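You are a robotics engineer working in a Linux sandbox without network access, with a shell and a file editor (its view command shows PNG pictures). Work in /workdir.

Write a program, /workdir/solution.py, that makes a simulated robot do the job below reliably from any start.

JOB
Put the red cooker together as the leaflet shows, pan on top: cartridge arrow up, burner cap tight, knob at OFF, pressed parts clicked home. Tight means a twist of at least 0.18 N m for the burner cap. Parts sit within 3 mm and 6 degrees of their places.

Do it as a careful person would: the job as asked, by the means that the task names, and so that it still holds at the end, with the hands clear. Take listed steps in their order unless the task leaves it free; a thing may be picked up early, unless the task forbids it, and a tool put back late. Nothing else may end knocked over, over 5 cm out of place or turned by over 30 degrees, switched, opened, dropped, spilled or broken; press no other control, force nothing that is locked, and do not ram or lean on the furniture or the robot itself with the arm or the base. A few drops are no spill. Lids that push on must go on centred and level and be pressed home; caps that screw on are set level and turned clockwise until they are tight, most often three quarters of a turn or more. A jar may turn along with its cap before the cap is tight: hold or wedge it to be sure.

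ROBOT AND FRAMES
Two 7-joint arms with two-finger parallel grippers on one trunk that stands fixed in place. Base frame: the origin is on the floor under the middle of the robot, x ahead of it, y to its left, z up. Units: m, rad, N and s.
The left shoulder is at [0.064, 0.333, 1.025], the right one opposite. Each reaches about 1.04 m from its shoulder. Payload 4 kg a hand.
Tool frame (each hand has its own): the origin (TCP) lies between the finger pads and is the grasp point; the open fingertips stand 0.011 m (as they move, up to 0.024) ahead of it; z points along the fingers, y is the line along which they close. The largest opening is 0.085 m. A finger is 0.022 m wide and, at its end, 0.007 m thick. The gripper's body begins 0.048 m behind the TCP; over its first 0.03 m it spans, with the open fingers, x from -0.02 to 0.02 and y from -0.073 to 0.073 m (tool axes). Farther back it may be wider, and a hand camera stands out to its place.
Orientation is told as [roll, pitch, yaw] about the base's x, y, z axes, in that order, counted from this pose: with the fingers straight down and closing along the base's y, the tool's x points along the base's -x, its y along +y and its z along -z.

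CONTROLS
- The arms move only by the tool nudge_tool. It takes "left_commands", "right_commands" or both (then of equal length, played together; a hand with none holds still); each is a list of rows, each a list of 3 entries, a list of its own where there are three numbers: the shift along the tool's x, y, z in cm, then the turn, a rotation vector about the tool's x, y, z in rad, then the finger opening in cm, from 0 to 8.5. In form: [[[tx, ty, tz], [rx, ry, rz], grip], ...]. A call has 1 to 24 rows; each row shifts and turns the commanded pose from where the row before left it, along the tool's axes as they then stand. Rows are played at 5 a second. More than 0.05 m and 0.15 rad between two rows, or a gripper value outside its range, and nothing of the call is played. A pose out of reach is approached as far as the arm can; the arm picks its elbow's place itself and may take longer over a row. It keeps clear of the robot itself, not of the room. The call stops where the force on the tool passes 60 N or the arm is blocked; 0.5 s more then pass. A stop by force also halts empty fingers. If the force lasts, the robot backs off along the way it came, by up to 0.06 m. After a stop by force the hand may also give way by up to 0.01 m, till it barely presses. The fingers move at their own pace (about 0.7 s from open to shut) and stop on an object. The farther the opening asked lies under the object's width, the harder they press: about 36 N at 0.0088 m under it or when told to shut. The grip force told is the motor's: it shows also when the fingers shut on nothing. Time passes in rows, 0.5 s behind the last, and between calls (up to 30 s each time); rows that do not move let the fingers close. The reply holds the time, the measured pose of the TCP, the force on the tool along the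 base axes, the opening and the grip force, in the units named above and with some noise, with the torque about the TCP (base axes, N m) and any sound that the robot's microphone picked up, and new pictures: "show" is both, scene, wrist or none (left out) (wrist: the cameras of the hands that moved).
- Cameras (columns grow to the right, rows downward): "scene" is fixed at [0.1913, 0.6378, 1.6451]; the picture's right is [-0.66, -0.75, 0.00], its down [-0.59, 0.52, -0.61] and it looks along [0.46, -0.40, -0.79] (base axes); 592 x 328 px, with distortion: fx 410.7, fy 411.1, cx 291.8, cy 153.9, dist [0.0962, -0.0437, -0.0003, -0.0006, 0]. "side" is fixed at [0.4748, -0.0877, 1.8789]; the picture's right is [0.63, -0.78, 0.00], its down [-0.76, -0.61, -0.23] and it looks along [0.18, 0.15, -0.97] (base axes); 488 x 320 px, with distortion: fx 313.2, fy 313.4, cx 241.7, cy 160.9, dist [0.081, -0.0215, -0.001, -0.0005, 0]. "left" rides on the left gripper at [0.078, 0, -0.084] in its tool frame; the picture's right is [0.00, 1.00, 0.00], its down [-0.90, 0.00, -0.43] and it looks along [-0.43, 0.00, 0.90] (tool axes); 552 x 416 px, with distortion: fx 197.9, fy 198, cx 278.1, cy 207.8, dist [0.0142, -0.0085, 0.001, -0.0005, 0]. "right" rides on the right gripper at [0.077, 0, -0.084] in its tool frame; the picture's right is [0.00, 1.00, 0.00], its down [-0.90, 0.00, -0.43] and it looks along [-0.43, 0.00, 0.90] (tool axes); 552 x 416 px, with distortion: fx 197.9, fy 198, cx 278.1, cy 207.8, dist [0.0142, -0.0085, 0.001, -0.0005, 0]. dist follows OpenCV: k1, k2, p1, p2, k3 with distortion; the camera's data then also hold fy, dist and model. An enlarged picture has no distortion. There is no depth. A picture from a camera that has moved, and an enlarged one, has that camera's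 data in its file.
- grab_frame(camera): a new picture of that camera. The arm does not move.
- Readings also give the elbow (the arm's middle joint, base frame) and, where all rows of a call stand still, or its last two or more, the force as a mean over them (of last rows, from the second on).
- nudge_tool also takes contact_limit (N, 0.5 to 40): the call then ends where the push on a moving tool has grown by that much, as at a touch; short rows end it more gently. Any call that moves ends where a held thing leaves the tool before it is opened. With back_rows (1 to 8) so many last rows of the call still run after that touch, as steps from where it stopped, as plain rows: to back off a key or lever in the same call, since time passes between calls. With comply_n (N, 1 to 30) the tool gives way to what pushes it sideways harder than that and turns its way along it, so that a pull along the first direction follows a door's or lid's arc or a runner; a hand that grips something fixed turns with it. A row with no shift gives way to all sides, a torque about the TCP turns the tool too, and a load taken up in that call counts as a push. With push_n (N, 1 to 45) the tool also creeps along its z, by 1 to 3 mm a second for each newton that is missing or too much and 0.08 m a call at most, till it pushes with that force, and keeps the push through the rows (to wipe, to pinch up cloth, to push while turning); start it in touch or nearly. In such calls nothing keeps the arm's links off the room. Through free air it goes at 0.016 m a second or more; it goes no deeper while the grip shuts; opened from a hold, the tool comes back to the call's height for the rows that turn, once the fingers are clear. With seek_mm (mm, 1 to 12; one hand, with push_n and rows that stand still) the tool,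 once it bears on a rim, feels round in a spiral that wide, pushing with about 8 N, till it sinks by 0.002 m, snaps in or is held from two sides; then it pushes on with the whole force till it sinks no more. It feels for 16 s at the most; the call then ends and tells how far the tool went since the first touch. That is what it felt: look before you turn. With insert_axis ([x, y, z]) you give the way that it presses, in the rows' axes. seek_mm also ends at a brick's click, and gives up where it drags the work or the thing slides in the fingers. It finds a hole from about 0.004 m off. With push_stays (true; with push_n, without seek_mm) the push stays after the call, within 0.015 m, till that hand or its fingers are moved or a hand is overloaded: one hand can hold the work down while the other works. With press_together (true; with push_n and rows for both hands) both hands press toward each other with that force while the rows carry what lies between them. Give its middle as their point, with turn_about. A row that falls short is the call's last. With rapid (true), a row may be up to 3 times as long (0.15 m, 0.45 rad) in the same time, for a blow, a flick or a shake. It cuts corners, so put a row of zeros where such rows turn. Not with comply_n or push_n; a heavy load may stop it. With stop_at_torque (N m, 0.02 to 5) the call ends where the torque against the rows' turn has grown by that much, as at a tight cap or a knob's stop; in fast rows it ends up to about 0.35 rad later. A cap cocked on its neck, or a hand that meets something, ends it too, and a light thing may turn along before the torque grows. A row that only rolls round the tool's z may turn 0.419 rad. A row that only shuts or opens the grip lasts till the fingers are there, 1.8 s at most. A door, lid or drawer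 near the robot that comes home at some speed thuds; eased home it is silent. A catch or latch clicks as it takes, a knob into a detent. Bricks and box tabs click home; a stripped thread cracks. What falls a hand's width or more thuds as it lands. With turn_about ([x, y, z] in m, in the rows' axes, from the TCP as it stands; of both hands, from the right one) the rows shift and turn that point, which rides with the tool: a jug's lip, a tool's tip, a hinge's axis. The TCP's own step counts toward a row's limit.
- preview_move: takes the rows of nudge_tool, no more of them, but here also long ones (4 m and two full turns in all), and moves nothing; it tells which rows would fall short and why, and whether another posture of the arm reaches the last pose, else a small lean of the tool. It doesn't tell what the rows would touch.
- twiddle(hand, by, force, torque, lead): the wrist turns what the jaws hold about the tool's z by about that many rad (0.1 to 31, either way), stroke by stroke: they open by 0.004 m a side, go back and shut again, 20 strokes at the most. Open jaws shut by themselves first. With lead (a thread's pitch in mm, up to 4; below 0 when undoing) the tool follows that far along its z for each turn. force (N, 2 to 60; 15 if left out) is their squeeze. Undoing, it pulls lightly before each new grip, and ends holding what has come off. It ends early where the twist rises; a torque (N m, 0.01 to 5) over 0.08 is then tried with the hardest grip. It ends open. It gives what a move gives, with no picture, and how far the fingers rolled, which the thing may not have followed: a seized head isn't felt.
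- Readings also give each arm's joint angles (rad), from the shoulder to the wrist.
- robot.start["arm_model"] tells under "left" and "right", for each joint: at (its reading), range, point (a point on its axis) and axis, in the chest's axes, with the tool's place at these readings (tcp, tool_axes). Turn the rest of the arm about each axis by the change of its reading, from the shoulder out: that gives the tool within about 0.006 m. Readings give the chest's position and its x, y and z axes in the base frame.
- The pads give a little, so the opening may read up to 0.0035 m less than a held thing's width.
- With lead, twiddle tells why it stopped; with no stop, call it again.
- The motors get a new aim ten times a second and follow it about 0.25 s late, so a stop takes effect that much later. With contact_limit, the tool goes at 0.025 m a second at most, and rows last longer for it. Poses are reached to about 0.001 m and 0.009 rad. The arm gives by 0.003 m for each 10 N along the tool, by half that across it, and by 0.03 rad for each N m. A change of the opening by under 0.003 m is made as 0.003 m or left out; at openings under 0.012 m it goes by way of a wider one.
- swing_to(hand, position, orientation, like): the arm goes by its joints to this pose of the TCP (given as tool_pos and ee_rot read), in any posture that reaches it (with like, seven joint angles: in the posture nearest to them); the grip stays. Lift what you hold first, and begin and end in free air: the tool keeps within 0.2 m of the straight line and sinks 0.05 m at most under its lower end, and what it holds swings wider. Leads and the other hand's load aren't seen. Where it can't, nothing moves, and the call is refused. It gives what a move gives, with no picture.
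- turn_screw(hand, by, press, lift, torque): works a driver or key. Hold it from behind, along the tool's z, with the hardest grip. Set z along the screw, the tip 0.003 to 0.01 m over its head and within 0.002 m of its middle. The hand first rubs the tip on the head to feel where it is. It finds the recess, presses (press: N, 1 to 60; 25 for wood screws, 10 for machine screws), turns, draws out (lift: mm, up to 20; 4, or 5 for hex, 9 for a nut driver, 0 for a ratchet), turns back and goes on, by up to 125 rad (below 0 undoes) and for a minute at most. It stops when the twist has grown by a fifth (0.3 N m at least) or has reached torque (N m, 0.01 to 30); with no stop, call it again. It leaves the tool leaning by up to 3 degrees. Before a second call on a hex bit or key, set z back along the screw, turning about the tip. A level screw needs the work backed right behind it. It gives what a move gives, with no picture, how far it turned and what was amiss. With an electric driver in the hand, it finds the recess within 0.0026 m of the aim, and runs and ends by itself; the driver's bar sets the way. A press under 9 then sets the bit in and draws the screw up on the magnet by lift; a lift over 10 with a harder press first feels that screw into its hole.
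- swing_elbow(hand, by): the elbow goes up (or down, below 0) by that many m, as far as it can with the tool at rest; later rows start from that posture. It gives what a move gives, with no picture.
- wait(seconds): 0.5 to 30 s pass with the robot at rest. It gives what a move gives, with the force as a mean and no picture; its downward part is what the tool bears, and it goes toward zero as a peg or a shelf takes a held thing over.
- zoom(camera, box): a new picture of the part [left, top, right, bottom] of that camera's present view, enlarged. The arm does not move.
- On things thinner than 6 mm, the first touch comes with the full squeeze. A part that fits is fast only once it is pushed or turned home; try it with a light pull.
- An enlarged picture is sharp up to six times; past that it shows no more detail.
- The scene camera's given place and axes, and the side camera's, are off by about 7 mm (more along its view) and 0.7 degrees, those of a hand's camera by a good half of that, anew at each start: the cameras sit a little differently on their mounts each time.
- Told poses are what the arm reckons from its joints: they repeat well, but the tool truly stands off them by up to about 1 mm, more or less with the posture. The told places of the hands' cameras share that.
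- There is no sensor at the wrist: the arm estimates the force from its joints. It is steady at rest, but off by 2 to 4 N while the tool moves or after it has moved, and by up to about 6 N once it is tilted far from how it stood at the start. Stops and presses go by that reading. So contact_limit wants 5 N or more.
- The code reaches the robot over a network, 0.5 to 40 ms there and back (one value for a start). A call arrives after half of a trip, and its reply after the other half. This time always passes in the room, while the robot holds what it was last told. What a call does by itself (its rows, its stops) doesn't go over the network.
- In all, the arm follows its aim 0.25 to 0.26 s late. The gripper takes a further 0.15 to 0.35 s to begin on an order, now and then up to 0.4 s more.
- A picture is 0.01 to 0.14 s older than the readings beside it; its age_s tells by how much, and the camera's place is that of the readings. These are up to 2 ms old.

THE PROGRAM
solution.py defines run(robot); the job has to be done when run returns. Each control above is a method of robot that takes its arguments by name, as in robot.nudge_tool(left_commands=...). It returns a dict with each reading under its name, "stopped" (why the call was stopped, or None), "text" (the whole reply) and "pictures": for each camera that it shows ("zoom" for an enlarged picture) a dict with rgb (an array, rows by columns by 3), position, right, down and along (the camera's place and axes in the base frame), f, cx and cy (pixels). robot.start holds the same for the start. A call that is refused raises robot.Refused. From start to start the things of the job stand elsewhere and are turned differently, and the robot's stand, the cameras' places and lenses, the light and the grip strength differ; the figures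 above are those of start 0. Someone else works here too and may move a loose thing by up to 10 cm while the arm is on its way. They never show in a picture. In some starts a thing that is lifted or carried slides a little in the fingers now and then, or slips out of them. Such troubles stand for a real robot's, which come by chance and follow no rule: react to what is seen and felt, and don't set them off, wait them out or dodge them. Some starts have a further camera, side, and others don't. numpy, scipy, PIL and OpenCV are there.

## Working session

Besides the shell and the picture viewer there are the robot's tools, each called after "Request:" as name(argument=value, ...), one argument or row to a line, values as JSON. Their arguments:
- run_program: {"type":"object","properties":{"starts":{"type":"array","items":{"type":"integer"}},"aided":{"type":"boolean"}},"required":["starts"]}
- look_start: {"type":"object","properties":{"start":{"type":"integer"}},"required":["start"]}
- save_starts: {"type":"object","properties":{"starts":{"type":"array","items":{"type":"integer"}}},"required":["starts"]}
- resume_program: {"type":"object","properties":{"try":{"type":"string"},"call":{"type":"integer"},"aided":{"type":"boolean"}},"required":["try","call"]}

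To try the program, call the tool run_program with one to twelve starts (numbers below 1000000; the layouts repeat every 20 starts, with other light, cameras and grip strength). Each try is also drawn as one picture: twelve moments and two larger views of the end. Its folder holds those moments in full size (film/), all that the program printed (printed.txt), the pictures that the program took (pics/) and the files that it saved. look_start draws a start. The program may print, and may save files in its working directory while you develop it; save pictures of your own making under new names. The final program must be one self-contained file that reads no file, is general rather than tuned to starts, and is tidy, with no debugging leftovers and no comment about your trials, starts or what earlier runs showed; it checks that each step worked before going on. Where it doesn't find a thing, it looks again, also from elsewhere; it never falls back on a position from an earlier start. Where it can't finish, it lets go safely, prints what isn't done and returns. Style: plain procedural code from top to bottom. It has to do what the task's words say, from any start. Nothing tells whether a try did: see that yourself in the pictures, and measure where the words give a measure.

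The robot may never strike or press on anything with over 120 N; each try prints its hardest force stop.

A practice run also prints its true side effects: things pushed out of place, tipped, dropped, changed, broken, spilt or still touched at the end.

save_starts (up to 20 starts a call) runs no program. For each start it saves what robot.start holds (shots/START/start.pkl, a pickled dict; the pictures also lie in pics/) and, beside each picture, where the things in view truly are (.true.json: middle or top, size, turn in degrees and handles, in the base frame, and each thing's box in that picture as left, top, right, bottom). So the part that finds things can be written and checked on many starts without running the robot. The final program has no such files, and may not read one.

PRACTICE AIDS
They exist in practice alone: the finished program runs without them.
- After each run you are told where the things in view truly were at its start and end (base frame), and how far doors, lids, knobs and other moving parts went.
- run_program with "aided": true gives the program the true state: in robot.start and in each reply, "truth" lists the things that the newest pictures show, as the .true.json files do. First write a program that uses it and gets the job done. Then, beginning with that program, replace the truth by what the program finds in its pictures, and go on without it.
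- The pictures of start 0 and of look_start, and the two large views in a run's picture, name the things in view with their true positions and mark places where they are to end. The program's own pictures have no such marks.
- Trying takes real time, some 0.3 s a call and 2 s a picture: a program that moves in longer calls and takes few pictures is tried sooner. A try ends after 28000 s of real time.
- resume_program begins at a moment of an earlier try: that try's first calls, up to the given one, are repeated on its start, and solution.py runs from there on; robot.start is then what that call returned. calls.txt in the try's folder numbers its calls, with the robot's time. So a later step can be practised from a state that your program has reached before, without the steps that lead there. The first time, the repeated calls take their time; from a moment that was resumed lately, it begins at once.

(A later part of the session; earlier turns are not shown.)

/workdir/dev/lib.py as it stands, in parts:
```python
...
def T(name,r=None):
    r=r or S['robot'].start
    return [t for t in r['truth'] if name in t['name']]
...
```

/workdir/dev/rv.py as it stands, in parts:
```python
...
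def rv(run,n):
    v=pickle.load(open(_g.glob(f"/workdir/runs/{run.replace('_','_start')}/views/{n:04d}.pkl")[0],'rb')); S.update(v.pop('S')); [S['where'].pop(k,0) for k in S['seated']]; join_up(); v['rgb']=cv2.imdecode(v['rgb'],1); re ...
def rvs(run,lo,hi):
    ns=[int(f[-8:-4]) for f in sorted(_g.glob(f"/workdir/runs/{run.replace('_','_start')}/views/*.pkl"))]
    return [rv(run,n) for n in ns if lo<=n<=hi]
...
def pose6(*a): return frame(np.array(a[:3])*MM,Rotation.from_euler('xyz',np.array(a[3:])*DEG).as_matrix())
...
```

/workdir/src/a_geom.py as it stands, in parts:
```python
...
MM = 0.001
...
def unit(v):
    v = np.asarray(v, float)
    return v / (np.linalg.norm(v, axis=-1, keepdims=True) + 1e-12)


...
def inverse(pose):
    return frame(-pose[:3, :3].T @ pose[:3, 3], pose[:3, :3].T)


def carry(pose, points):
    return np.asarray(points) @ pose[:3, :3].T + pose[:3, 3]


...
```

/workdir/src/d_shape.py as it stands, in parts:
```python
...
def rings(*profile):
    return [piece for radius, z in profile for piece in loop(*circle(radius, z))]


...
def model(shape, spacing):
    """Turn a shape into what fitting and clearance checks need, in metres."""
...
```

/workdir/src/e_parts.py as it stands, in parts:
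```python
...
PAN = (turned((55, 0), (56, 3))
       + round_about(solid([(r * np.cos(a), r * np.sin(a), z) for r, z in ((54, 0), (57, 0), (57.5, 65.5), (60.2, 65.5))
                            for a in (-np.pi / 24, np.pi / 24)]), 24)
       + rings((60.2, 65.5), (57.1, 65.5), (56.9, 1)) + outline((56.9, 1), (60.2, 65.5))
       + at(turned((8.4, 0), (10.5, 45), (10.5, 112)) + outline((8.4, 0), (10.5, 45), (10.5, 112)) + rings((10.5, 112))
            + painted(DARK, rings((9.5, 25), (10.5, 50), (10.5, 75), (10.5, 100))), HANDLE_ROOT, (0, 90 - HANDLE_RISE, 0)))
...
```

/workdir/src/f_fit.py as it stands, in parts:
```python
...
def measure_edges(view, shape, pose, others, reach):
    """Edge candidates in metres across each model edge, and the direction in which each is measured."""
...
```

```bash
cd /workdir; cat dev/rv.py dev/stock.py dev/hold.py dev/viz.py dev/sub.py dev/pics.py; cat dev/sm dev/lg; ls; nproc; free -g
```

```text
exec(open('/workdir/dev/lib.py').read()); exec(open('/workdir/dev/viz.py').read())
import warnings; warnings.filterwarnings('ignore')
def rv(run,n):
    v=pickle.load(open(_g.glob(f"/workdir/runs/{run.replace('_','_start')}/views/{n:04d}.pkl")[0],'rb')); S.update(v.pop('S')); [S['where'].pop(k,0) for k in S['seated']]; join_up(); v['rgb']=cv2.imdecode(v['rgb'],1); return v
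def rvs(run,lo,hi):
    ns=[int(f[-8:-4]) for f in sorted(_g.glob(f"/workdir/runs/{run.replace('_','_start')}/views/*.pkl"))]
    return [rv(run,n) for n in ns if lo<=n<=hi]
def state(run,n=None):
    fs=sorted(_g.glob(f"/workdir/runs/{run.replace('_','_start')}/state_*.pkl"),key=lambda f:int(f.split('_')[-1][:-4]))
    S.update(pickle.load(open(fs[-1] if n is None else [f for f in fs if f.endswith(f'_{n}.pkl')][0],'rb'))); [S['where'].pop(k,0) for k in S['seated']]; join_up()
def pose6(*a): return frame(np.array(a[:3])*MM,Rotation.from_euler('xyz',np.array(a[3:])*DEG).as_matrix())
def sideview(v,P,ur,vr,k,grid=5):
    e=carry(inverse(P),camera_pose(v)[:3,3]); return ortho(v,P@spin(bearing(e)),ur,vr,k,grid,ax=(1,2),flip=(1,-1))
# offline replay of the survey: stock.py run...
__name__='x'
exec(open('/workdir/dev/rv.py').read()); exec(open('/workdir/dev/world.py').read().split('\n',2)[2])
def load(run):
    d=_g.glob('/workdir/runs/'+run.replace('_','_start'))[0]; n=min(int(f.split('_')[-1][:-4]) for f in _g.glob(d+'/state_*'))
    vs=rvs(run,0,n); state(run,n); W=S['where']; S['where']={k:W[k] for k in('board','fixtures','case',*PRONGS)}
    return vs[:4],vs[4:24:4],[v for i,v in enumerate(vs[4:24]) if i%4],vs[24:]
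def truth(run): return {NM[n]:(c,yaw,t) for n,c,yaw,t in LAY[int(run.split('_')[1])%20] if n in NM}
if sys.argv[0].endswith('stock.py'):
  for run in sys.argv[1:]:
    pads,wides,tiles,cv=load(run); T_=truth(run); o=f"{run} case {((S['where']['case'][:2,3]-T_['case'][0][:2])*1e3).round(1)}"
    for th in ("plate","hood","cartridge","pan","drum","cap","knob","lever","pin"):
        if ONLY and th not in ONLY:
            if th in('plate','hood','cartridge'): spot(th,wides,tiles)
            continue
        t0=time.time(); R=[]; f0=spot_in
        def spot_in(*a): R.append(f0(*a)); return R[-1]
        spot(th,wides,tiles); spot_in=f0; P,sc=R[-1]
        e=999 if P is None else np.linalg.norm(carry(P,shape_of(th)['middle'])-T_[th][0])*1e3
        o+=f" {th[:4]} {sc:.2f}"+(f" ERR{e:.0f}" if e>(14 if th=='pan' else 5) else '')+(f" {time.time()-t0:.0f}s" if time.time()-t0>4 else '')
    print(o,flush=True)
  print(__import__('resource').getrusage(0).ru_maxrss/1e3)
exec(open('/workdir/dev/rv.py').read())
def hold(run,n,th,h0=None,show=True):
    v=rv(run,n); held=S['held'][th] if h0 is None else h0
    S['hand']=v['hand']; S['held'][th]=held; g=globals()
    g['look']=lambda h,p: dict(v); g['tool_pose']=lambda h: v['tool']; g['opening']=lambda h: v['opening']
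    L=[]; f0=fit
    def f(*a,**k):
        r=f0(*a,**k); L.append(r); return r
    g['fit']=f; r=check_hold(th); g['fit']=f0
    if show:
        for P,sc in L: print(n,round(sc,2),ps(inverse(v['tool']@held)@P))
    return held,over(v,[(shape_of(th),pose_in_hand(th))],n)
def ortho(v,P,ur,vr,k,grid=10,ax=(1,0),flip=(-1,-1),level=0):
    """plane of frame P; picture x along axis ax[0], y along ax[1]; mm"""
    us=np.arange(ur[0],ur[1],1/k)[::flip[0]]; vs=np.arange(vr[0],vr[1],1/k)[::flip[1]]
    U,W=np.meshgrid(us,vs); X=np.full(U.shape+(3,),float(level)); X[...,ax[0]]=U; X[...,ax[1]]=W
    p=project(v,carry(P,X*MM)).astype(np.float32)
    im=cv2.remap(v['rgb'],p[...,0],p[...,1],cv2.INTER_CUBIC)[:,:,::-1].copy(); o=im.copy()
    for g in range(int(np.ceil(ur[0]/grid))*grid,int(ur[1]),grid):
        x=int(np.argmin(abs(us-g))); cv2.line(o,(x,0),(x,o.shape[0]),(255,255,0),1); cv2.putText(im,str(g),(x-8,10),0,0.33,(0,255,255),1); cv2.putText(o,str(g),(x-8,10),0,0.33,(0,255,255),1)
    for g in range(int(np.ceil(vr[0]/grid))*grid,int(vr[1]),grid):
        y=int(np.argmin(abs(vs-g))); cv2.line(o,(0,y),(o.shape[1],y),(255,255,0),1); cv2.putText(im,str(g),(0,y+3),0,0.33,(0,255,255),1); cv2.putText(o,str(g),(0,y+3),0,0.33,(0,255,255),1)
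    return cv2.addWeighted(im,0.75,o,0.25,0)
def sheet(ims,cols,name='a',k=1):
    H=max(i.shape[0] for i in ims); W=max(i.shape[1] for i in ims); o=[]
    for i in ims:
        c=np.zeros((H,W,3),np.uint8); c[:i.shape[0],:i.shape[1]]=i; o.append(c)
    while len(o)%cols: o.append(o[0]*0)
    im=np.vstack([np.hstack(o[i:i+cols]) for i in range(0,len(o),cols)])
    if k!=1: im=cv2.resize(im,None,fx=k,fy=k,interpolation=cv2.INTER_AREA if k<1 else cv2.INTER_CUBIC)
    cv2.imwrite(f'/workdir/v/{name}.jpg',im,[1,92])
def raw(v,t='',rot=False):
    im=v['rgb'][:,:,::-1]
    im=(im[::-1,::-1] if rot else im).copy(); cv2.putText(im,str(t),(3,14),0,0.5,(0,255,255),1); return im
def tri(obs,P=None):
    A=np.zeros((3,3));b=np.zeros(3);L=[]
    for v,p in obs:
        r=rays(v,np.array(p,float)); c=camera_pose(v)[:3,3]; Q=np.eye(3)-np.outer(r,r); A+=Q;b+=Q@c;L.append((Q,c))
    X=np.linalg.solve(A,b); e=max(np.linalg.norm(Q@(X-c)) for Q,c in L)
    if P is not None: X=carry(inverse(P),X)
    return np.round(X*1e3,1),round(e*1e3,1)
def picks(views,cols,pts,P,rot=True,k=1):
    for name,ps in pts.items():
        o=[]
        for x,y in ps:
            x,y=x/k,y/k; v=views[int(y//416)*cols+int(x//552)]; p=np.array([x%552,y%416])
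            o.append((v,np.array([551,415])-p if rot else p))
        print(name,*tri(o,P))
def over(v,items,t='',others=(),k=1,crop=None):
    im=v['rgb'][:,:,::-1].copy()
    if k!=1: im=cv2.resize(im,None,fx=k,fy=k,interpolation=cv2.INTER_CUBIC)
    allp=[]
    for sh,P in items:
        sh=MODELS[sh] if isinstance(sh,str) else sh
        pts,n=facing_edges(v,sh,P); px=project(v,pts[in_sight(v,sh,pts,others)]); allp.append(px)
        for p in (px+0.5)*k-0.5: cv2.circle(im,tuple(int(round(c*8)) for c in p),7,(0,255,0),-1,cv2.LINE_AA,3)
    if crop and len(np.vstack(allp)):
        a=np.vstack(allp)*k; c=(a.min(0)+a.max(0))/2; r=max((a.max(0)-a.min(0)).max()*0.62,30)
        im=cv2.warpAffine(im,np.array([[crop/2/r,0,crop/2-c[0]*crop/2/r],[0,crop/2/r,crop/2-c[1]*crop/2/r]]),(crop,crop),flags=cv2.INTER_AREA)
    cv2.putText(im,str(t),(3,14),0,0.45,(0,255,255),1); return im
def ps(P): return np.r_[P[:3,3]*1e3,Rotation.from_matrix(P[:3,:3]).as_euler('xyz')/DEG].round(1)
def sub(f,a,b,n=1):
    f='/workdir/src/'+[x for x in __import__('os').listdir('/workdir/src') if x.startswith(f+'_')][0] if len(f)==1 else f
    s=open(f).read(); assert a in s,(f,a); open(f,'w').write(s.replace(a,b) if n==0 else s.replace(a,b,n))
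import sys,glob,cv2,numpy as np
exec(open('/workdir/dev/viz.py').read())
# pics.py cols scale run:n,n,n ...   (debug pictures, split into single views)
ims=[]
for a in sys.argv[3:]:
    r,ns=a.split(':'); d=glob.glob('/workdir/runs/'+r.replace('_','_start'))[0]
    for n in ns.split(','):
        part=None
        if n[-1] in 'abc': part='abc'.index(n[-1]); n=n[:-1]
        im=cv2.imread(glob.glob(f'{d}/dbg/{int(n):03d}_*')[0]); k=max(round(im.shape[1]/552),1); w=im.shape[1]//k
        ims+=[im[:,i*w:(i+1)*w] for i in range(k) if part in(None,i)]
sheet(ims,int(sys.argv[1]),k=float(sys.argv[2]))
#!/usr/bin/env python3
# sm run [starts]: only the unusual lines of the logs
import sys,glob,re
import numpy as np
for d in sorted(glob.glob(f'/workdir/runs/{sys.argv[1]}_start*'),key=lambda d:int(d.split('start')[-1])):
    if sys.argv[2:] and d.split('start')[-1] not in sys.argv[2:]: continue
    try: L=open(d+'/log.txt').read().split('\n')
    except FileNotFoundError: continue
    print('##',d.split('/')[-1]); seq=''; stock=True
    for l in L:
        s=re.sub(r'\s+',' ',l.replace('nudge_tool ','').replace("'contact_limit': ",'cl').replace('stopped in row','row')).strip(); w=s.split(' ')
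        if len(w)<2: continue
        show=False
        if w[1]=='=====':
            stock=False
            if 'False' in s: show=True
        elif w[1]=='PLAN':
            if 'None' in s: show=True
            else: seq+=' '+(w[2][:4] if w[2]!='prong' else 'p'+w[3])+':'+re.search(r"\('(.)",s)[1]+re.search(r'tilt (\d+)',s)[1]+('' if "'seat'" in s else '>')
        elif w[1]=='hold':
            m=re.search(r'shift \[(.*?)\] turn \[(.*?)\] (\S+)',s); a=np.abs(np.array(m[1].split(),float)).max(); b=np.abs(np.array(m[2].split(),float)).max()
            show='False' in s or a>2 or b>3 or float(m[3])<0.36
        elif w[1]=='case':
            v=np.array(w[4:10],float); show='False' in s or abs(v[:2]).max()>2 or float(w[-3])<0.36
        elif w[1]=='best':
            sc=[float(x) for x in re.findall(r' (0\.\d\d)(?= )',s)]; show='False' in s[:30] or max(sc or [0])<0.48 or (len(sc)>1 and abs(sc[0]-sc[1])<0.04)
        elif w[1]=='spot': show=not stock or float(w[-2])<0.45
        elif w[1]=='took': show='False' in s
        elif w[1]=='home?':
            v=np.array(re.search(r'\[(.*?)\]',s)[1].split(),float); show='False' in s or v[0]>1.8 or abs(v[1])>2 or v[2]>3
        elif w[1]=='NOTE': show='sought' in s and 'pin' not in s or ('fastened' in s and w[3] in('pin','cap','lever','knob') and 'True' not in s)
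        elif w[1] in('mount',): show=False
        elif w[1].startswith('{cl'): show=(w[1] in('{cl14}','{cl8}','{cl10}') and 'TOUCH' in s) or 'thud' in s or 'left the' in s or (w[1] in('{cl5}','{cl6}') and 'TOUCH' not in s) or 'reach' in s or 'blocked' in s or w[1]=='{cl40}'
        elif w[1]=='twiddle': show='torque asked' not in s
        elif w[1]=='screwed': show='False' in s
        elif w[1].startswith("{'push_n"): show='snap' not in s and 'went since' not in s
        else: show=True
        if show: print('  ',s[:170])
    print('  ',seq)
#!/bin/bash
# lg run_start [from] [to]
d=$(ls -d /workdir/runs/${1/_/_start}); awk -v a=${2:-0} -v b=${3:-99999} '$1+0>=a && $1+0<=b || $1+0==0' $d/log.txt | grep -v "contact_limit': 8} F.*| $" | sed "s/nudge_tool //; s/'contact_limit': /cl/; s/stopped in row/row/; s/  */ /g" | cut -c1-${W:-210}
dev
pics
runs
shots
solution.py
src
st
start0
v
2
               total        used        free      shared  buff/cache   available
Mem:               3           0           3           0           0           3
Swap:              0           0           0
```

View /workdir/start0/pics/000_scene.png

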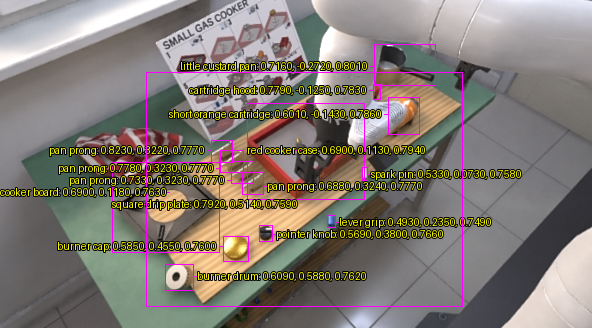

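```bash
cd /workdir; ls runs | tail -20; for s in 220 223 226 227 232 234; do echo "## $s"; dev/lg 025_$s | grep -n -A12 -E "best pan" | cut -c1-200 | head -24; done; grep -c . dev/all.txt; grep -i "pan\b" dev/all.txt | grep -v prong | head -24
```

```text
023_start102
023_start104
023_start106
023_start109
023_start111
023_start114
023_start116
023_start118
024_start201
024_start202
024_start206
024_start209
025_start220
025_start222
025_start223
025_start226
025_start227
025_start229
025_start232
025_start234
## 220
196: 501 best pan 769.9 -273.1 752.3 0.1 -0.0 179.3 |case 85.1 -384.6 0.7 0.1 -0.0 -179.9 0.68 2s pic 76
197- 501 PLAN pan ('right', 'seat', 'cost 1.5', 'tilt 30', 'w 5/21/21', 'lean 30') 0s
198- 509 took pan True w 5.9 t=949
199- 510 {cl14} F [-0.5 -1.1 -2. ] w 5.5 | 
200- 511 hold pan True w 5.5 shift [-6.7 0.4 -0.3] turn [-2.4 1.1 1.1] 0.10 0.17 0.35 0.44 0.32 pic 77
201- 515 hold pan True w 5.5 shift [0.1 0. 0.2] turn [-0.4 -0.1 -0. ] 0.49 0.49 0.49 0.52 0.32 pic 78
202- 516 case True moved -0.8 0.9 0.0 0.0 -0.0 0.3 to [689.9 113.6 751.6] 0.41 pic 79
203- 520 {cl6} F [ 0.4 0.7 -2.9] w 5.5 | row 7 : TOUCH
204- 520 NOTE touch pan 0.7
205- 520 NOTE fastened pan None 0.7
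206: 530 best pan 691.4 167.4 850.2 -0.2 0.2 110.0 |case 1.0 53.8 98.6 -0.2 0.2 110.5 0.40 2s pic 80
207- 535 spot pan 683.9 326.8 780.4 -17.1 22.6 -125.5 0.19 4s
208- 562 spot pan 701.7 212.5 834.7 -15.5 29.1 -134.3 0.4 16s
209: 566 best pan 691.5 168.3 849.6 -0.1 0.1 -131.1 |case 1.0 54.7 98.0 -0.1 0.1 -130.6 0.50 3s pic 81
210- 566 PLAN pan ('left', 'seat', 'cost 0.4', 'tilt 15', 'w 5/21/21', 'lean 15') 0s
211- 573 took pan True w 4.3 t=1061
212- 574 {cl14} F [ 0.7 1.2 -3.2] w 4.3 | 
213- 575 hold pan True w 4.3 shift [-3.9 0.2 -1. ] turn [-1.6 0.3 0.6] 0.30 0.41 0.34 0.59 0.35 pic 82
214- 579 hold pan True w 4.3 shift [ 0.1 -0. 0.1] turn [-0. 0. -0.1] 0.57 0.57 0.57 0.32 0.29 pic 83
215- 580 case True moved 0.5 -1.0 -0.3 -0.0 0.0 -0.2 to [690.3 112.7 751.2] 0.36 pic 84
216- 584 {cl6} F [ 1.8 -1.3 -1.5] w 4.3 | row 7 : TOUCH
217- 584 NOTE touch pan 1.4
218- 584 NOTE fastened pan None 1.4
219: 593 best pan 692.2 166.5 850.1 0.1 0.7 111.2 |case 1.1 53.8 98.8 0.1 0.7 112.0 0.40 1s pic 85
## 223
228: 602 best pan 770.7 -310.3 752.0 0.0 0.1 -180.0 |case 84.8 -385.1 0.5 0.0 0.1 179.9 0.67 1s pic 88
229- 602 PLAN pan ('right', 'seat', 'cost 1.1', 'tilt 15', 'w 5/21/21', 'lean 15') 0s
230- 610 took pan True w 5.5 t=1122
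231- 611 {cl14} F [-0.8 -1.2 -2.7] w 5.3 | 
232- 612 hold pan True w 5.3 shift [-2.8 1.7 1.4] turn [-1.5 0.4 -1.8] 0.27 0.55 0.55 0.55 0.43 pic 89
233- 617 hold pan True w 5.5 shift [-0.4 0.2 0.3] turn [-0.2 0. -0.2] 0.52 0.52 0.52 0.52 0.31 pic 90
234- 618 case True moved -0.5 0.3 -0.0 0.0 -0.0 0.3 to [684.8 74.9 751.4] 0.47 pic 91
235- 622 {cl6} F [-0.9 0.8 -1.6] w 5.3 | row 7 : TOUCH
236- 622 NOTE touch pan 1.3
237- 622 NOTE fastened pan None 1.3
238: 632 best pan 685.2 129.1 850.0 -0.4 0.1 110.8 |case 0.8 54.2 98.6 -0.4 0.1 110.4 0.57 2s pic 92
239- 632 case True moved -0.3 -1.2 -0.6 -0.0 -0.0 0.0 to [684.5 73.6 750.8] 0.57 pic 93
240- 632 home? pan True [0.6 1.1 0.5]
241- 632 ===== pan True call 632 t=1159 real 1410
242- 633 END real 1414 cpu 146 mem 293
## 226
270: 770 best pan 739.2 -321.6 751.8 0.1 0.1 -72.5 |case 52.8 -401.5 -0.2 0.1 0.1 -71.9 0.79 1s pic 107
271- 770 PLAN pan ('right', 'seat', 'cost 2.4', 'tilt 30', 'w 5/21/21', 'lean 30') 0s
272- 778 took pan True w 5.9 t=1397
273- 779 {cl14} F [-1.8 0.9 -5.5] w 5.6 | 
274- 780 hold pan True w 5.6 shift [ 6.9 0. -2.3] turn [-1. 0.2 2.2] 0.35 0.41 0.59 0.46 0.59 pic 108
275- 785 hold pan True w 5.6 shift [ 0.1 -0. -0.1] turn [-0.2 -0.2 0.2] 0.61 0.61 0.61 0.61 0.28 pic 109
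276- 786 case True moved 0.1 -0.8 -0.1 0.0 0.0 0.0 to [690.4 79.5 751.8] 0.53 pic 110
277- 790 {cl6} F [-2.3 1.3 -1.7] w 5.6 | row 7 : TOUCH
278- 790 NOTE touch pan 0.8
279- 790 NOTE fastened pan None 0.8
280: 800 best pan 693.2 134.1 850.3 -0.4 -0.2 109.9 |case 2.3 54.6 98.5 -0.4 -0.2 110.4 0.53 2s pic 111
281- 800 case True moved 1.0 -0.5 0.1 -0.0 -0.0 0.2 to [691.4 79. 751.8] 0.64 pic 112
282- 800 home? pan True [1. 0.7 0.5]
283- 800 ===== pan True call 800 t=1436 real 1715
284- 801 END real 1721 cpu 195 mem 333
## 227
377: 956 best pan 685.1 -415.0 752.1 0.1 0.0 15.1 |case -6.3 -454.4 2.6 0.1 0.1 14.5 0.71 1s pic 147
378- 956 PLAN pan ('right', 'seat', 'cost 0.4', 'tilt 15', 'w 5/21/21', 'lean 15') 0s
379- 964 took pan True w 5.7 t=1635
380- 965 {cl14} F [ 1.1 0.2 -4. ] w 5.1 | 
381- 966 hold pan True w 5.1 shift [-2.1 0.2 1.7] turn [-1.7 0.4 1. ] 0.25 0.46 0.44 0.45 0.32 pic 148
382- 970 hold pan True w 5.1 shift [-0.3 0.1 -0. ] turn [ 0. 0. -0.3] 0.53 0.53 0.53 0.46 0.46 pic 149
383- 971 case True moved 0.1 0.0 0.4 -0.0 0.0 -0.0 to [686.1 39.5 749.8] 0.51 pic 150
384- 975 {cl6} F [ 0.5 0.5 -1.4] w 5.1 | row 6 : TOUCH
385- 975 NOTE touch pan 2.3
386- 975 NOTE fastened pan None 2.3
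387: 985 best pan 687.9 93.5 850.8 -0.6 0.3 114.9 |case 2.4 53.9 100.9 -0.6 0.3 114.3 0.62 2s pic 151
388- 985 case True moved 0.8 -0.9 0.7 0.0 -0.0 0.1 to [686.8 38.6 750.6] 0.57 pic 152
389- 985 home? pan False [2.9 2. 4.2]
390- 985 PLAN pan ('left', 'seat', 'cost 0.0', 'tilt 0', 'w 5/21/21', 'lean 1') 0s
391- 993 took pan True w 4.5 t=1684
392- 994 {cl14} F [ 0.4 -0.1 -0.3] w 4.5 | 
393- 995 hold pan True w 4.5 shift [0. 0. 1.1] turn [-3.1 -0.3 0.6] 0.34 0.58 0.58 0.58 0.38 pic 153
394- 999 hold pan True w 4.5 shift [-0. 0. 0.1] turn [ 0. 0. -0.] 0.60 0.60 0.50 0.60 0.26 pic 154
395-1000 case True moved 0.1 0.2 0.4 -0.0 0.0 -0.5 to [686.9 38.9 750.9] 0.45 pic 155
396-1004 {cl6} F [-0.3 0.8 1.7] w 4.5 | row 5 : TOUCH
397-1004 NOTE touch pan 1.9
398-1004 NOTE fastened pan None 1.9
399:1013 best pan 687.5 93.5 850.6 -0.1 0.2 111.0 |case 0.8 54.6 99.6 -0.1 0.2 110.7 0.68 2s pic 156
400-1013 case True moved 0.4 -0.1 -0.2 0.0 -0.0 0.4 to [687.3 38.8 750.7] 0.57 pic 157
## 232
223: 581 best pan 697.4 -335.1 752.2 -0.6 0.0 -147.3 |case 5.1 -419.8 -0.0 -0.6 0.0 -146.8 0.75 1s pic 88
224- 581 PLAN pan ('right', 'seat', 'cost 1.6', 'tilt 30', 'w 5/21/21', 'lean 30') 0s
225- 590 took pan True w 6.0 t=1075
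226- 591 {cl14} F [-0.8 -0.3 -2.7] w 6.0 | 
227- 592 hold pan True w 6.0 shift [-5.3 -0.2 -0.8] turn [-2.2 0.8 1.3] 0.27 0.35 0.24 0.29 0.49 pic 89
228- 597 hold pan True w 6.0 shift [-0.1 -0. 0.4] turn [-0.4 0.1 -0. ] 0.41 0.42 0.20 0.23 0.25 pic 90
229- 598 case True moved -0.4 1.0 -0.4 -0.0 0.0 0.5 to [694.9 85.7 751.9] 0.39 pic 91
230- 600 {cl6} F [ 0. -0.2 -0.1] w 6.0 | row 8 : TOUCH
231- 600 NOTE touch pan -0.2
232- 600 NOTE fastened pan None -0.2
233: 610 best pan 696.4 140.3 849.7 -0.3 -0.0 110.0 |case 1.5 54.6 97.8 -0.3 -0.0 109.9 0.45 1s pic 92
234- 610 case True moved 0.4 -1.0 -0.0 -0.0 0.0 -0.3 to [695.3 84.6 751.9] 0.62 pic 93
235- 610 home? pan True [ 0.6 -0.1 0.4]
236- 610 ===== pan True call 610 t=1109 real 1383
237- 611 END real 1388 cpu 138 mem 303
## 234
231: 585 best pan 764.2 -409.8 765.6 -16.1 27.2 170.7 |case 79.0 -485.5 13.5 -16.1 27.2 170.8 0.71 2s pic 87
232- 585 PLAN pan ('right', 'seat', 'cost 2.1', 'tilt 15', 'w 5/21/21', 'lean 46') 0s
233- 591 took pan True w 5.6 t=1069
234- 592 {cl14} F [ 0.6 -1.3 -3.6] w 5.2 | 
235- 593 hold pan True w 5.2 shift [-4.9 1.4 2.2] turn [-2.5 1.9 -2.3] 0.30 0.44 0.56 0.34 0.57 pic 88
236- 598 hold pan True w 5.2 shift [ 1.1 0.6 -0.4] turn [ 0.9 -1.3 -0.3] 0.57 0.50 0.50 0.50 0.31 pic 89
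237- 599 case True moved -0.9 -0.4 -0.4 0.0 -0.0 0.4 to [684.8 75.3 751.7] 0.39 pic 90
238- 603 {cl6} F [ 0. -0.4 -1.5] w 5.2 | row 7 : TOUCH
239- 603 NOTE touch pan 0.8
240- 603 NOTE fastened pan None 0.8
241: 613 best pan 683.9 129.7 849.3 -0.2 -0.0 110.9 |case -0.6 54.5 97.6 -0.2 -0.0 110.6 0.60 2s pic 91
242- 613 case True moved -1.2 -2.1 -0.9 0.0 -0.0 -0.3 to [683.6 73.2 750.8] 0.57 pic 92
243- 613 home? pan True [1.3 0.6 0.9]
244- 613 ===== pan True call 613 t=1104 real 1436
245- 614 END real 1442 cpu 134 mem 293
317
    little custard pan [0.716, -0.272, 0.801] [0.228, 0.12, 0.099] 179.0 0 [0.752, 0.851] [[0.644, -0.271, 0.832]]
    little custard pan [0.734, -0.424, 0.78] [0.228, 0.12, 0.099] -161.0 37 [0.664, 0.897] [[0.666, -0.457, 0.766]]
    little custard pan [0.726, -0.406, 0.781] [0.228, 0.12, 0.099] -5.0 40 [0.66, 0.902] [[0.799, -0.424, 0.766]]
    little custard pan [0.716, -0.31, 0.801] [0.228, 0.12, 0.099] 180.0 0 [0.752, 0.851] [[0.645, -0.31, 0.832]]
    little custard pan [0.823, -0.326, 0.801] [0.228, 0.12, 0.099] -17.0 0 [0.752, 0.851] [[0.891, -0.347, 0.832]]
    little custard pan [0.653, -0.343, 0.801] [0.228, 0.12, 0.099] 178.0 0 [0.752, 0.851] [[0.582, -0.341, 0.832]]
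    little custard pan [0.756, -0.374, 0.801] [0.228, 0.12, 0.099] -73.0 0 [0.752, 0.851] [[0.777, -0.442, 0.832]]
    little custard pan [0.737, -0.401, 0.801] [0.228, 0.12, 0.099] 15.0 0 [0.752, 0.851] [[0.806, -0.383, 0.832]]
    little custard pan [0.743, -0.299, 0.801] [0.228, 0.12, 0.099] -171.0 0 [0.752, 0.851] [[0.673, -0.31, 0.832]]
    little custard pan [0.766, -0.315, 0.801] [0.228, 0.12, 0.099] -158.0 0 [0.752, 0.851] [[0.701, -0.342, 0.832]]
    little custard pan [0.698, -0.302, 0.801] [0.228, 0.12, 0.099] 178.0 0 [0.752, 0.851] [[0.627, -0.299, 0.832]]
    little custard pan [0.655, -0.391, 0.801] [0.228, 0.12, 0.099] -90.0 0 [0.752, 0.851] [[0.655, -0.463, 0.832]]
    little custard pan [0.652, -0.365, 0.801] [0.228, 0.12, 0.099] -147.0 0 [0.752, 0.851] [[0.592, -0.404, 0.832]]
    little custard pan [0.751, -0.397, 0.801] [0.228, 0.12, 0.099] -93.0 0 [0.752, 0.851] [[0.747, -0.468, 0.832]]
    little custard pan [0.693, -0.412, 0.783] [0.228, 0.12, 0.099] 171.0 32 [0.673, 0.892] [[0.616, -0.408, 0.776]]
    little custard pan [0.728, -0.41, 0.779] [0.228, 0.12, 0.099] -70.0 32 [0.672, 0.886] [[0.75, -0.483, 0.768]]
    little custard pan [0.769, -0.327, 0.779] [0.228, 0.12, 0.099] 9.0 35 [0.667, 0.892] [[0.845, -0.322, 0.766]]
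    little custard pan [0.701, -0.395, 0.801] [0.228, 0.12, 0.099] 16.0 0 [0.752, 0.851] [[0.769, -0.375, 0.832]]
    little custard pan [0.796, -0.401, 0.801] [0.228, 0.12, 0.099] -1.0 0 [0.752, 0.851] [[0.867, -0.403, 0.832]]
    little custard pan [0.757, -0.339, 0.795] [0.228, 0.12, 0.099] 117.0 6 [0.738, 0.853] [[0.722, -0.278, 0.827]]
```

```bash
cd /workdir; python3 dev/pics.py 4 0.8 025_220:77,78,80a,80b,81a,81b,85a,85b 025_226:108,109,111a,111b 025_232:89,90,92a,92b
```

```text
(no output)
```

View /workdir/v/a.jpg

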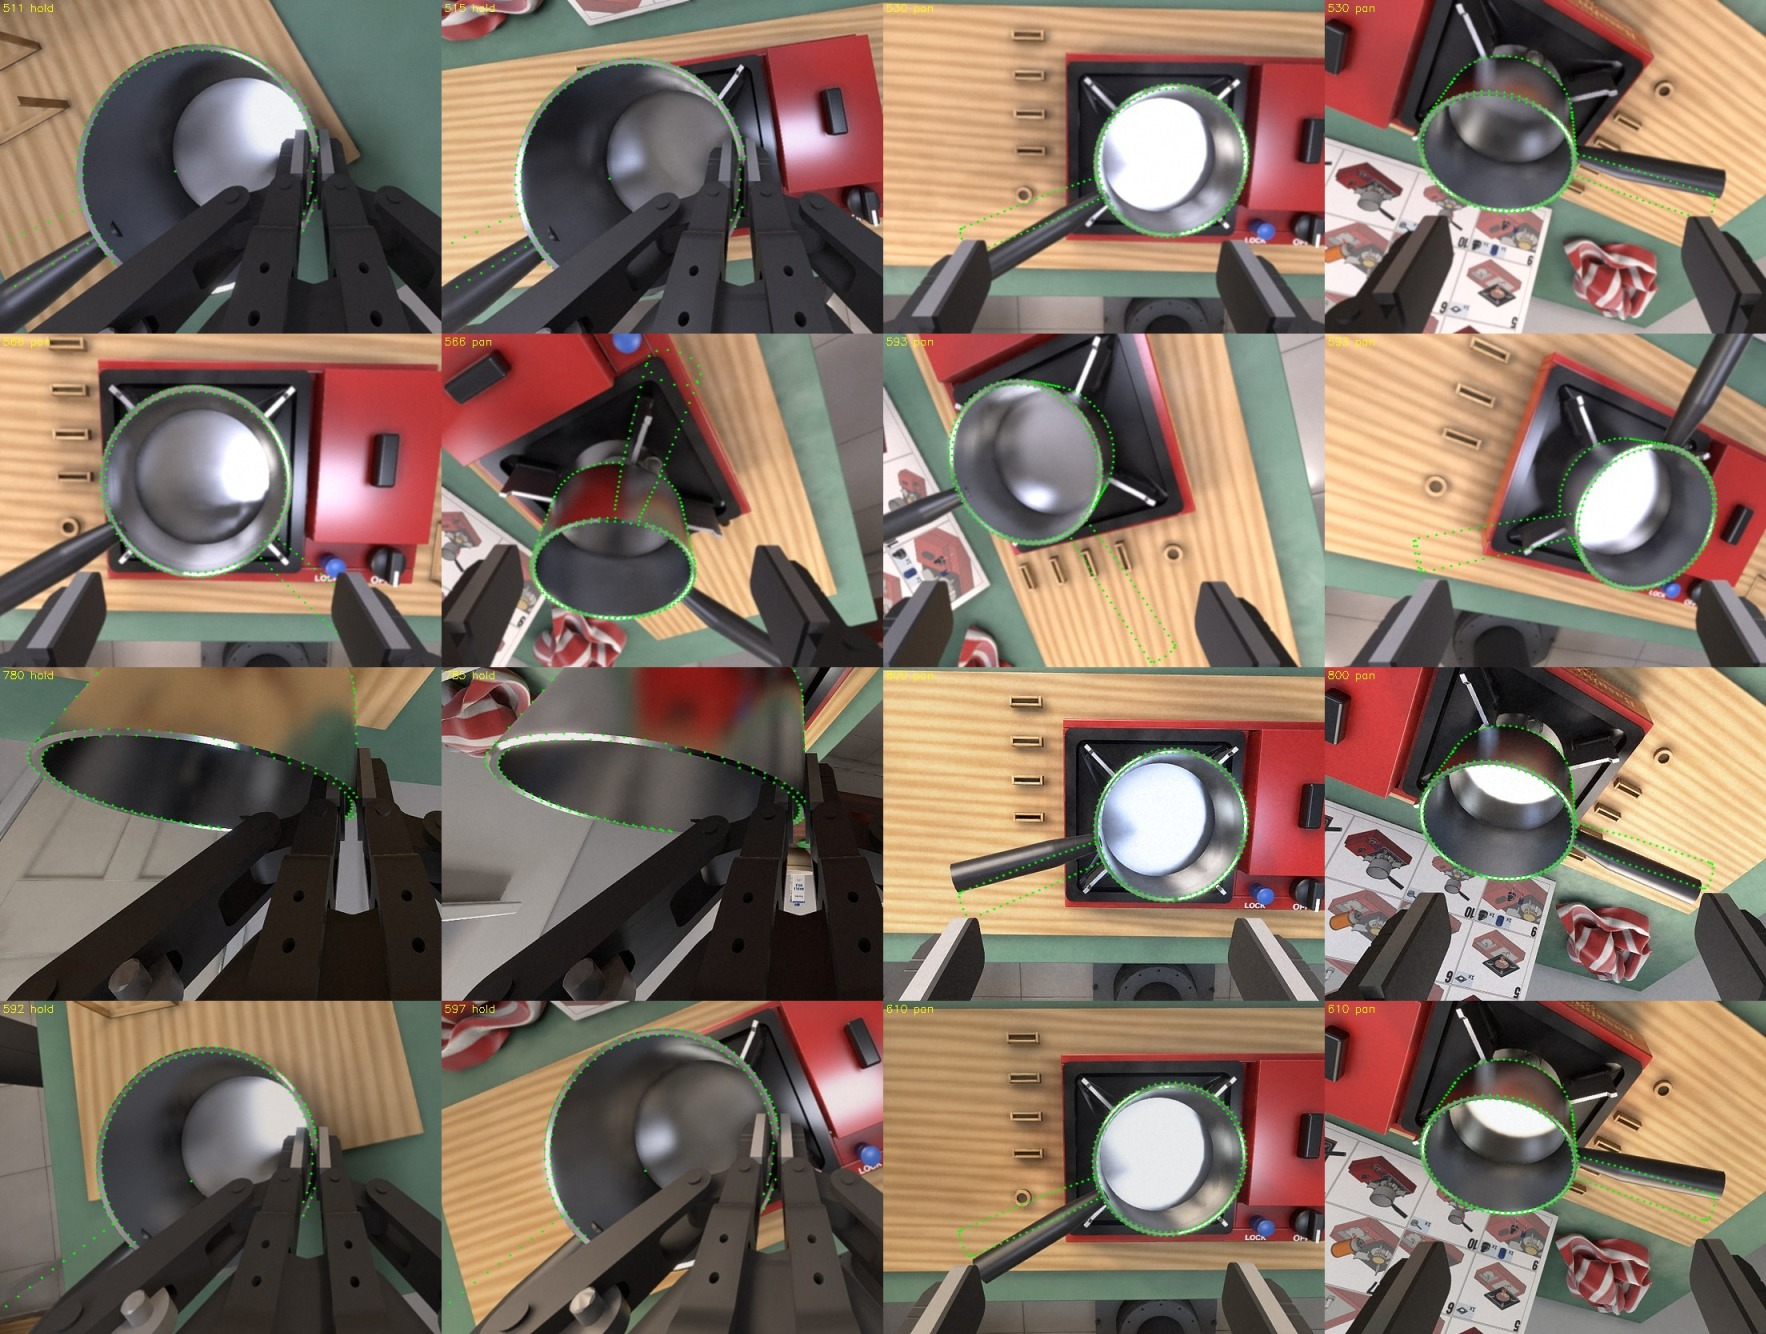

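```bash
cd /workdir; cat dev/lib.py; cat > /tmp/t1.py <<'E'
exec(open('/workdir/dev/rv.py').read())
res=[]
for run,n,P in (('025_226',770,(739.2,-321.6,751.8,0.1,0.1,-72.5)),('025_223',602,(770.7,-310.3,752.0,0,0.1,-180)),('025_232',581,(697.4,-335.1,752.2,-0.6,0,-147.3)),('025_220',501,(769.9,-273.1,752.3,0.1,0,179.3))):
    vs=rvs(run,n-6,n); P=pose6(*P)
    sh=model(PAN[:25]+rings((54,3)),3)
    sh['planes'][:,3]+=0.002
    A=[];b=[]
    for v in vs:
        m=measure_edges(v,sh,P,(),4*MM)
        if not m: continue
        k=m['strengths'][:,0]>0.6
        L=carry(inverse(P),m['points']); rad=unit(L*[1,1,0])@P[:3,:3].T
        A.append(np.c_[(m['ways']*rad).sum(1),m['ways']@P[:3,2]][k]); b.append(m['offsets'][k,0])
    A=np.vstack(A); b=np.concatenate(b); x=np.zeros(2)
    for i in range(10):
        w=1/(1+((b-A@x)/0.0005)**2); x=np.linalg.solve((A.T*w)@A,A.T@(w*b))
    print(run,len(vs),len(b),x*1e3,np.median(abs(b-A@x))*1e3)
E
python3 /tmp/t1.py
```

```text
import glob as _g, pickle, json, time, sys, os
for _f in sorted(_g.glob('/workdir/src/[a-y]_*.py')): exec(compile(open(_f).read(),_f,'exec'))
np.set_printoptions(precision=4,suppress=True,linewidth=200)
def T(name,r=None):
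    r=r or S['robot'].start
    return [t for t in r['truth'] if name in t['name']]
def rundir(d):
    if d=='last': return sorted(_g.glob('/workdir/runs/*'))[-1]
    return d if os.path.exists(d) else _g.glob('/workdir/runs/'+d+'*')[0]
025_226 4 264 [ 1.8553 -2.6   ] 0.7713322500819058
025_223 3 228 [ 0.8629 -0.0416] 0.5472360779938874
025_232 3 190 [0.232  0.9416] 0.987314536518812
025_220 3 223 [0.7791 0.1059] 0.7794726938884913
```

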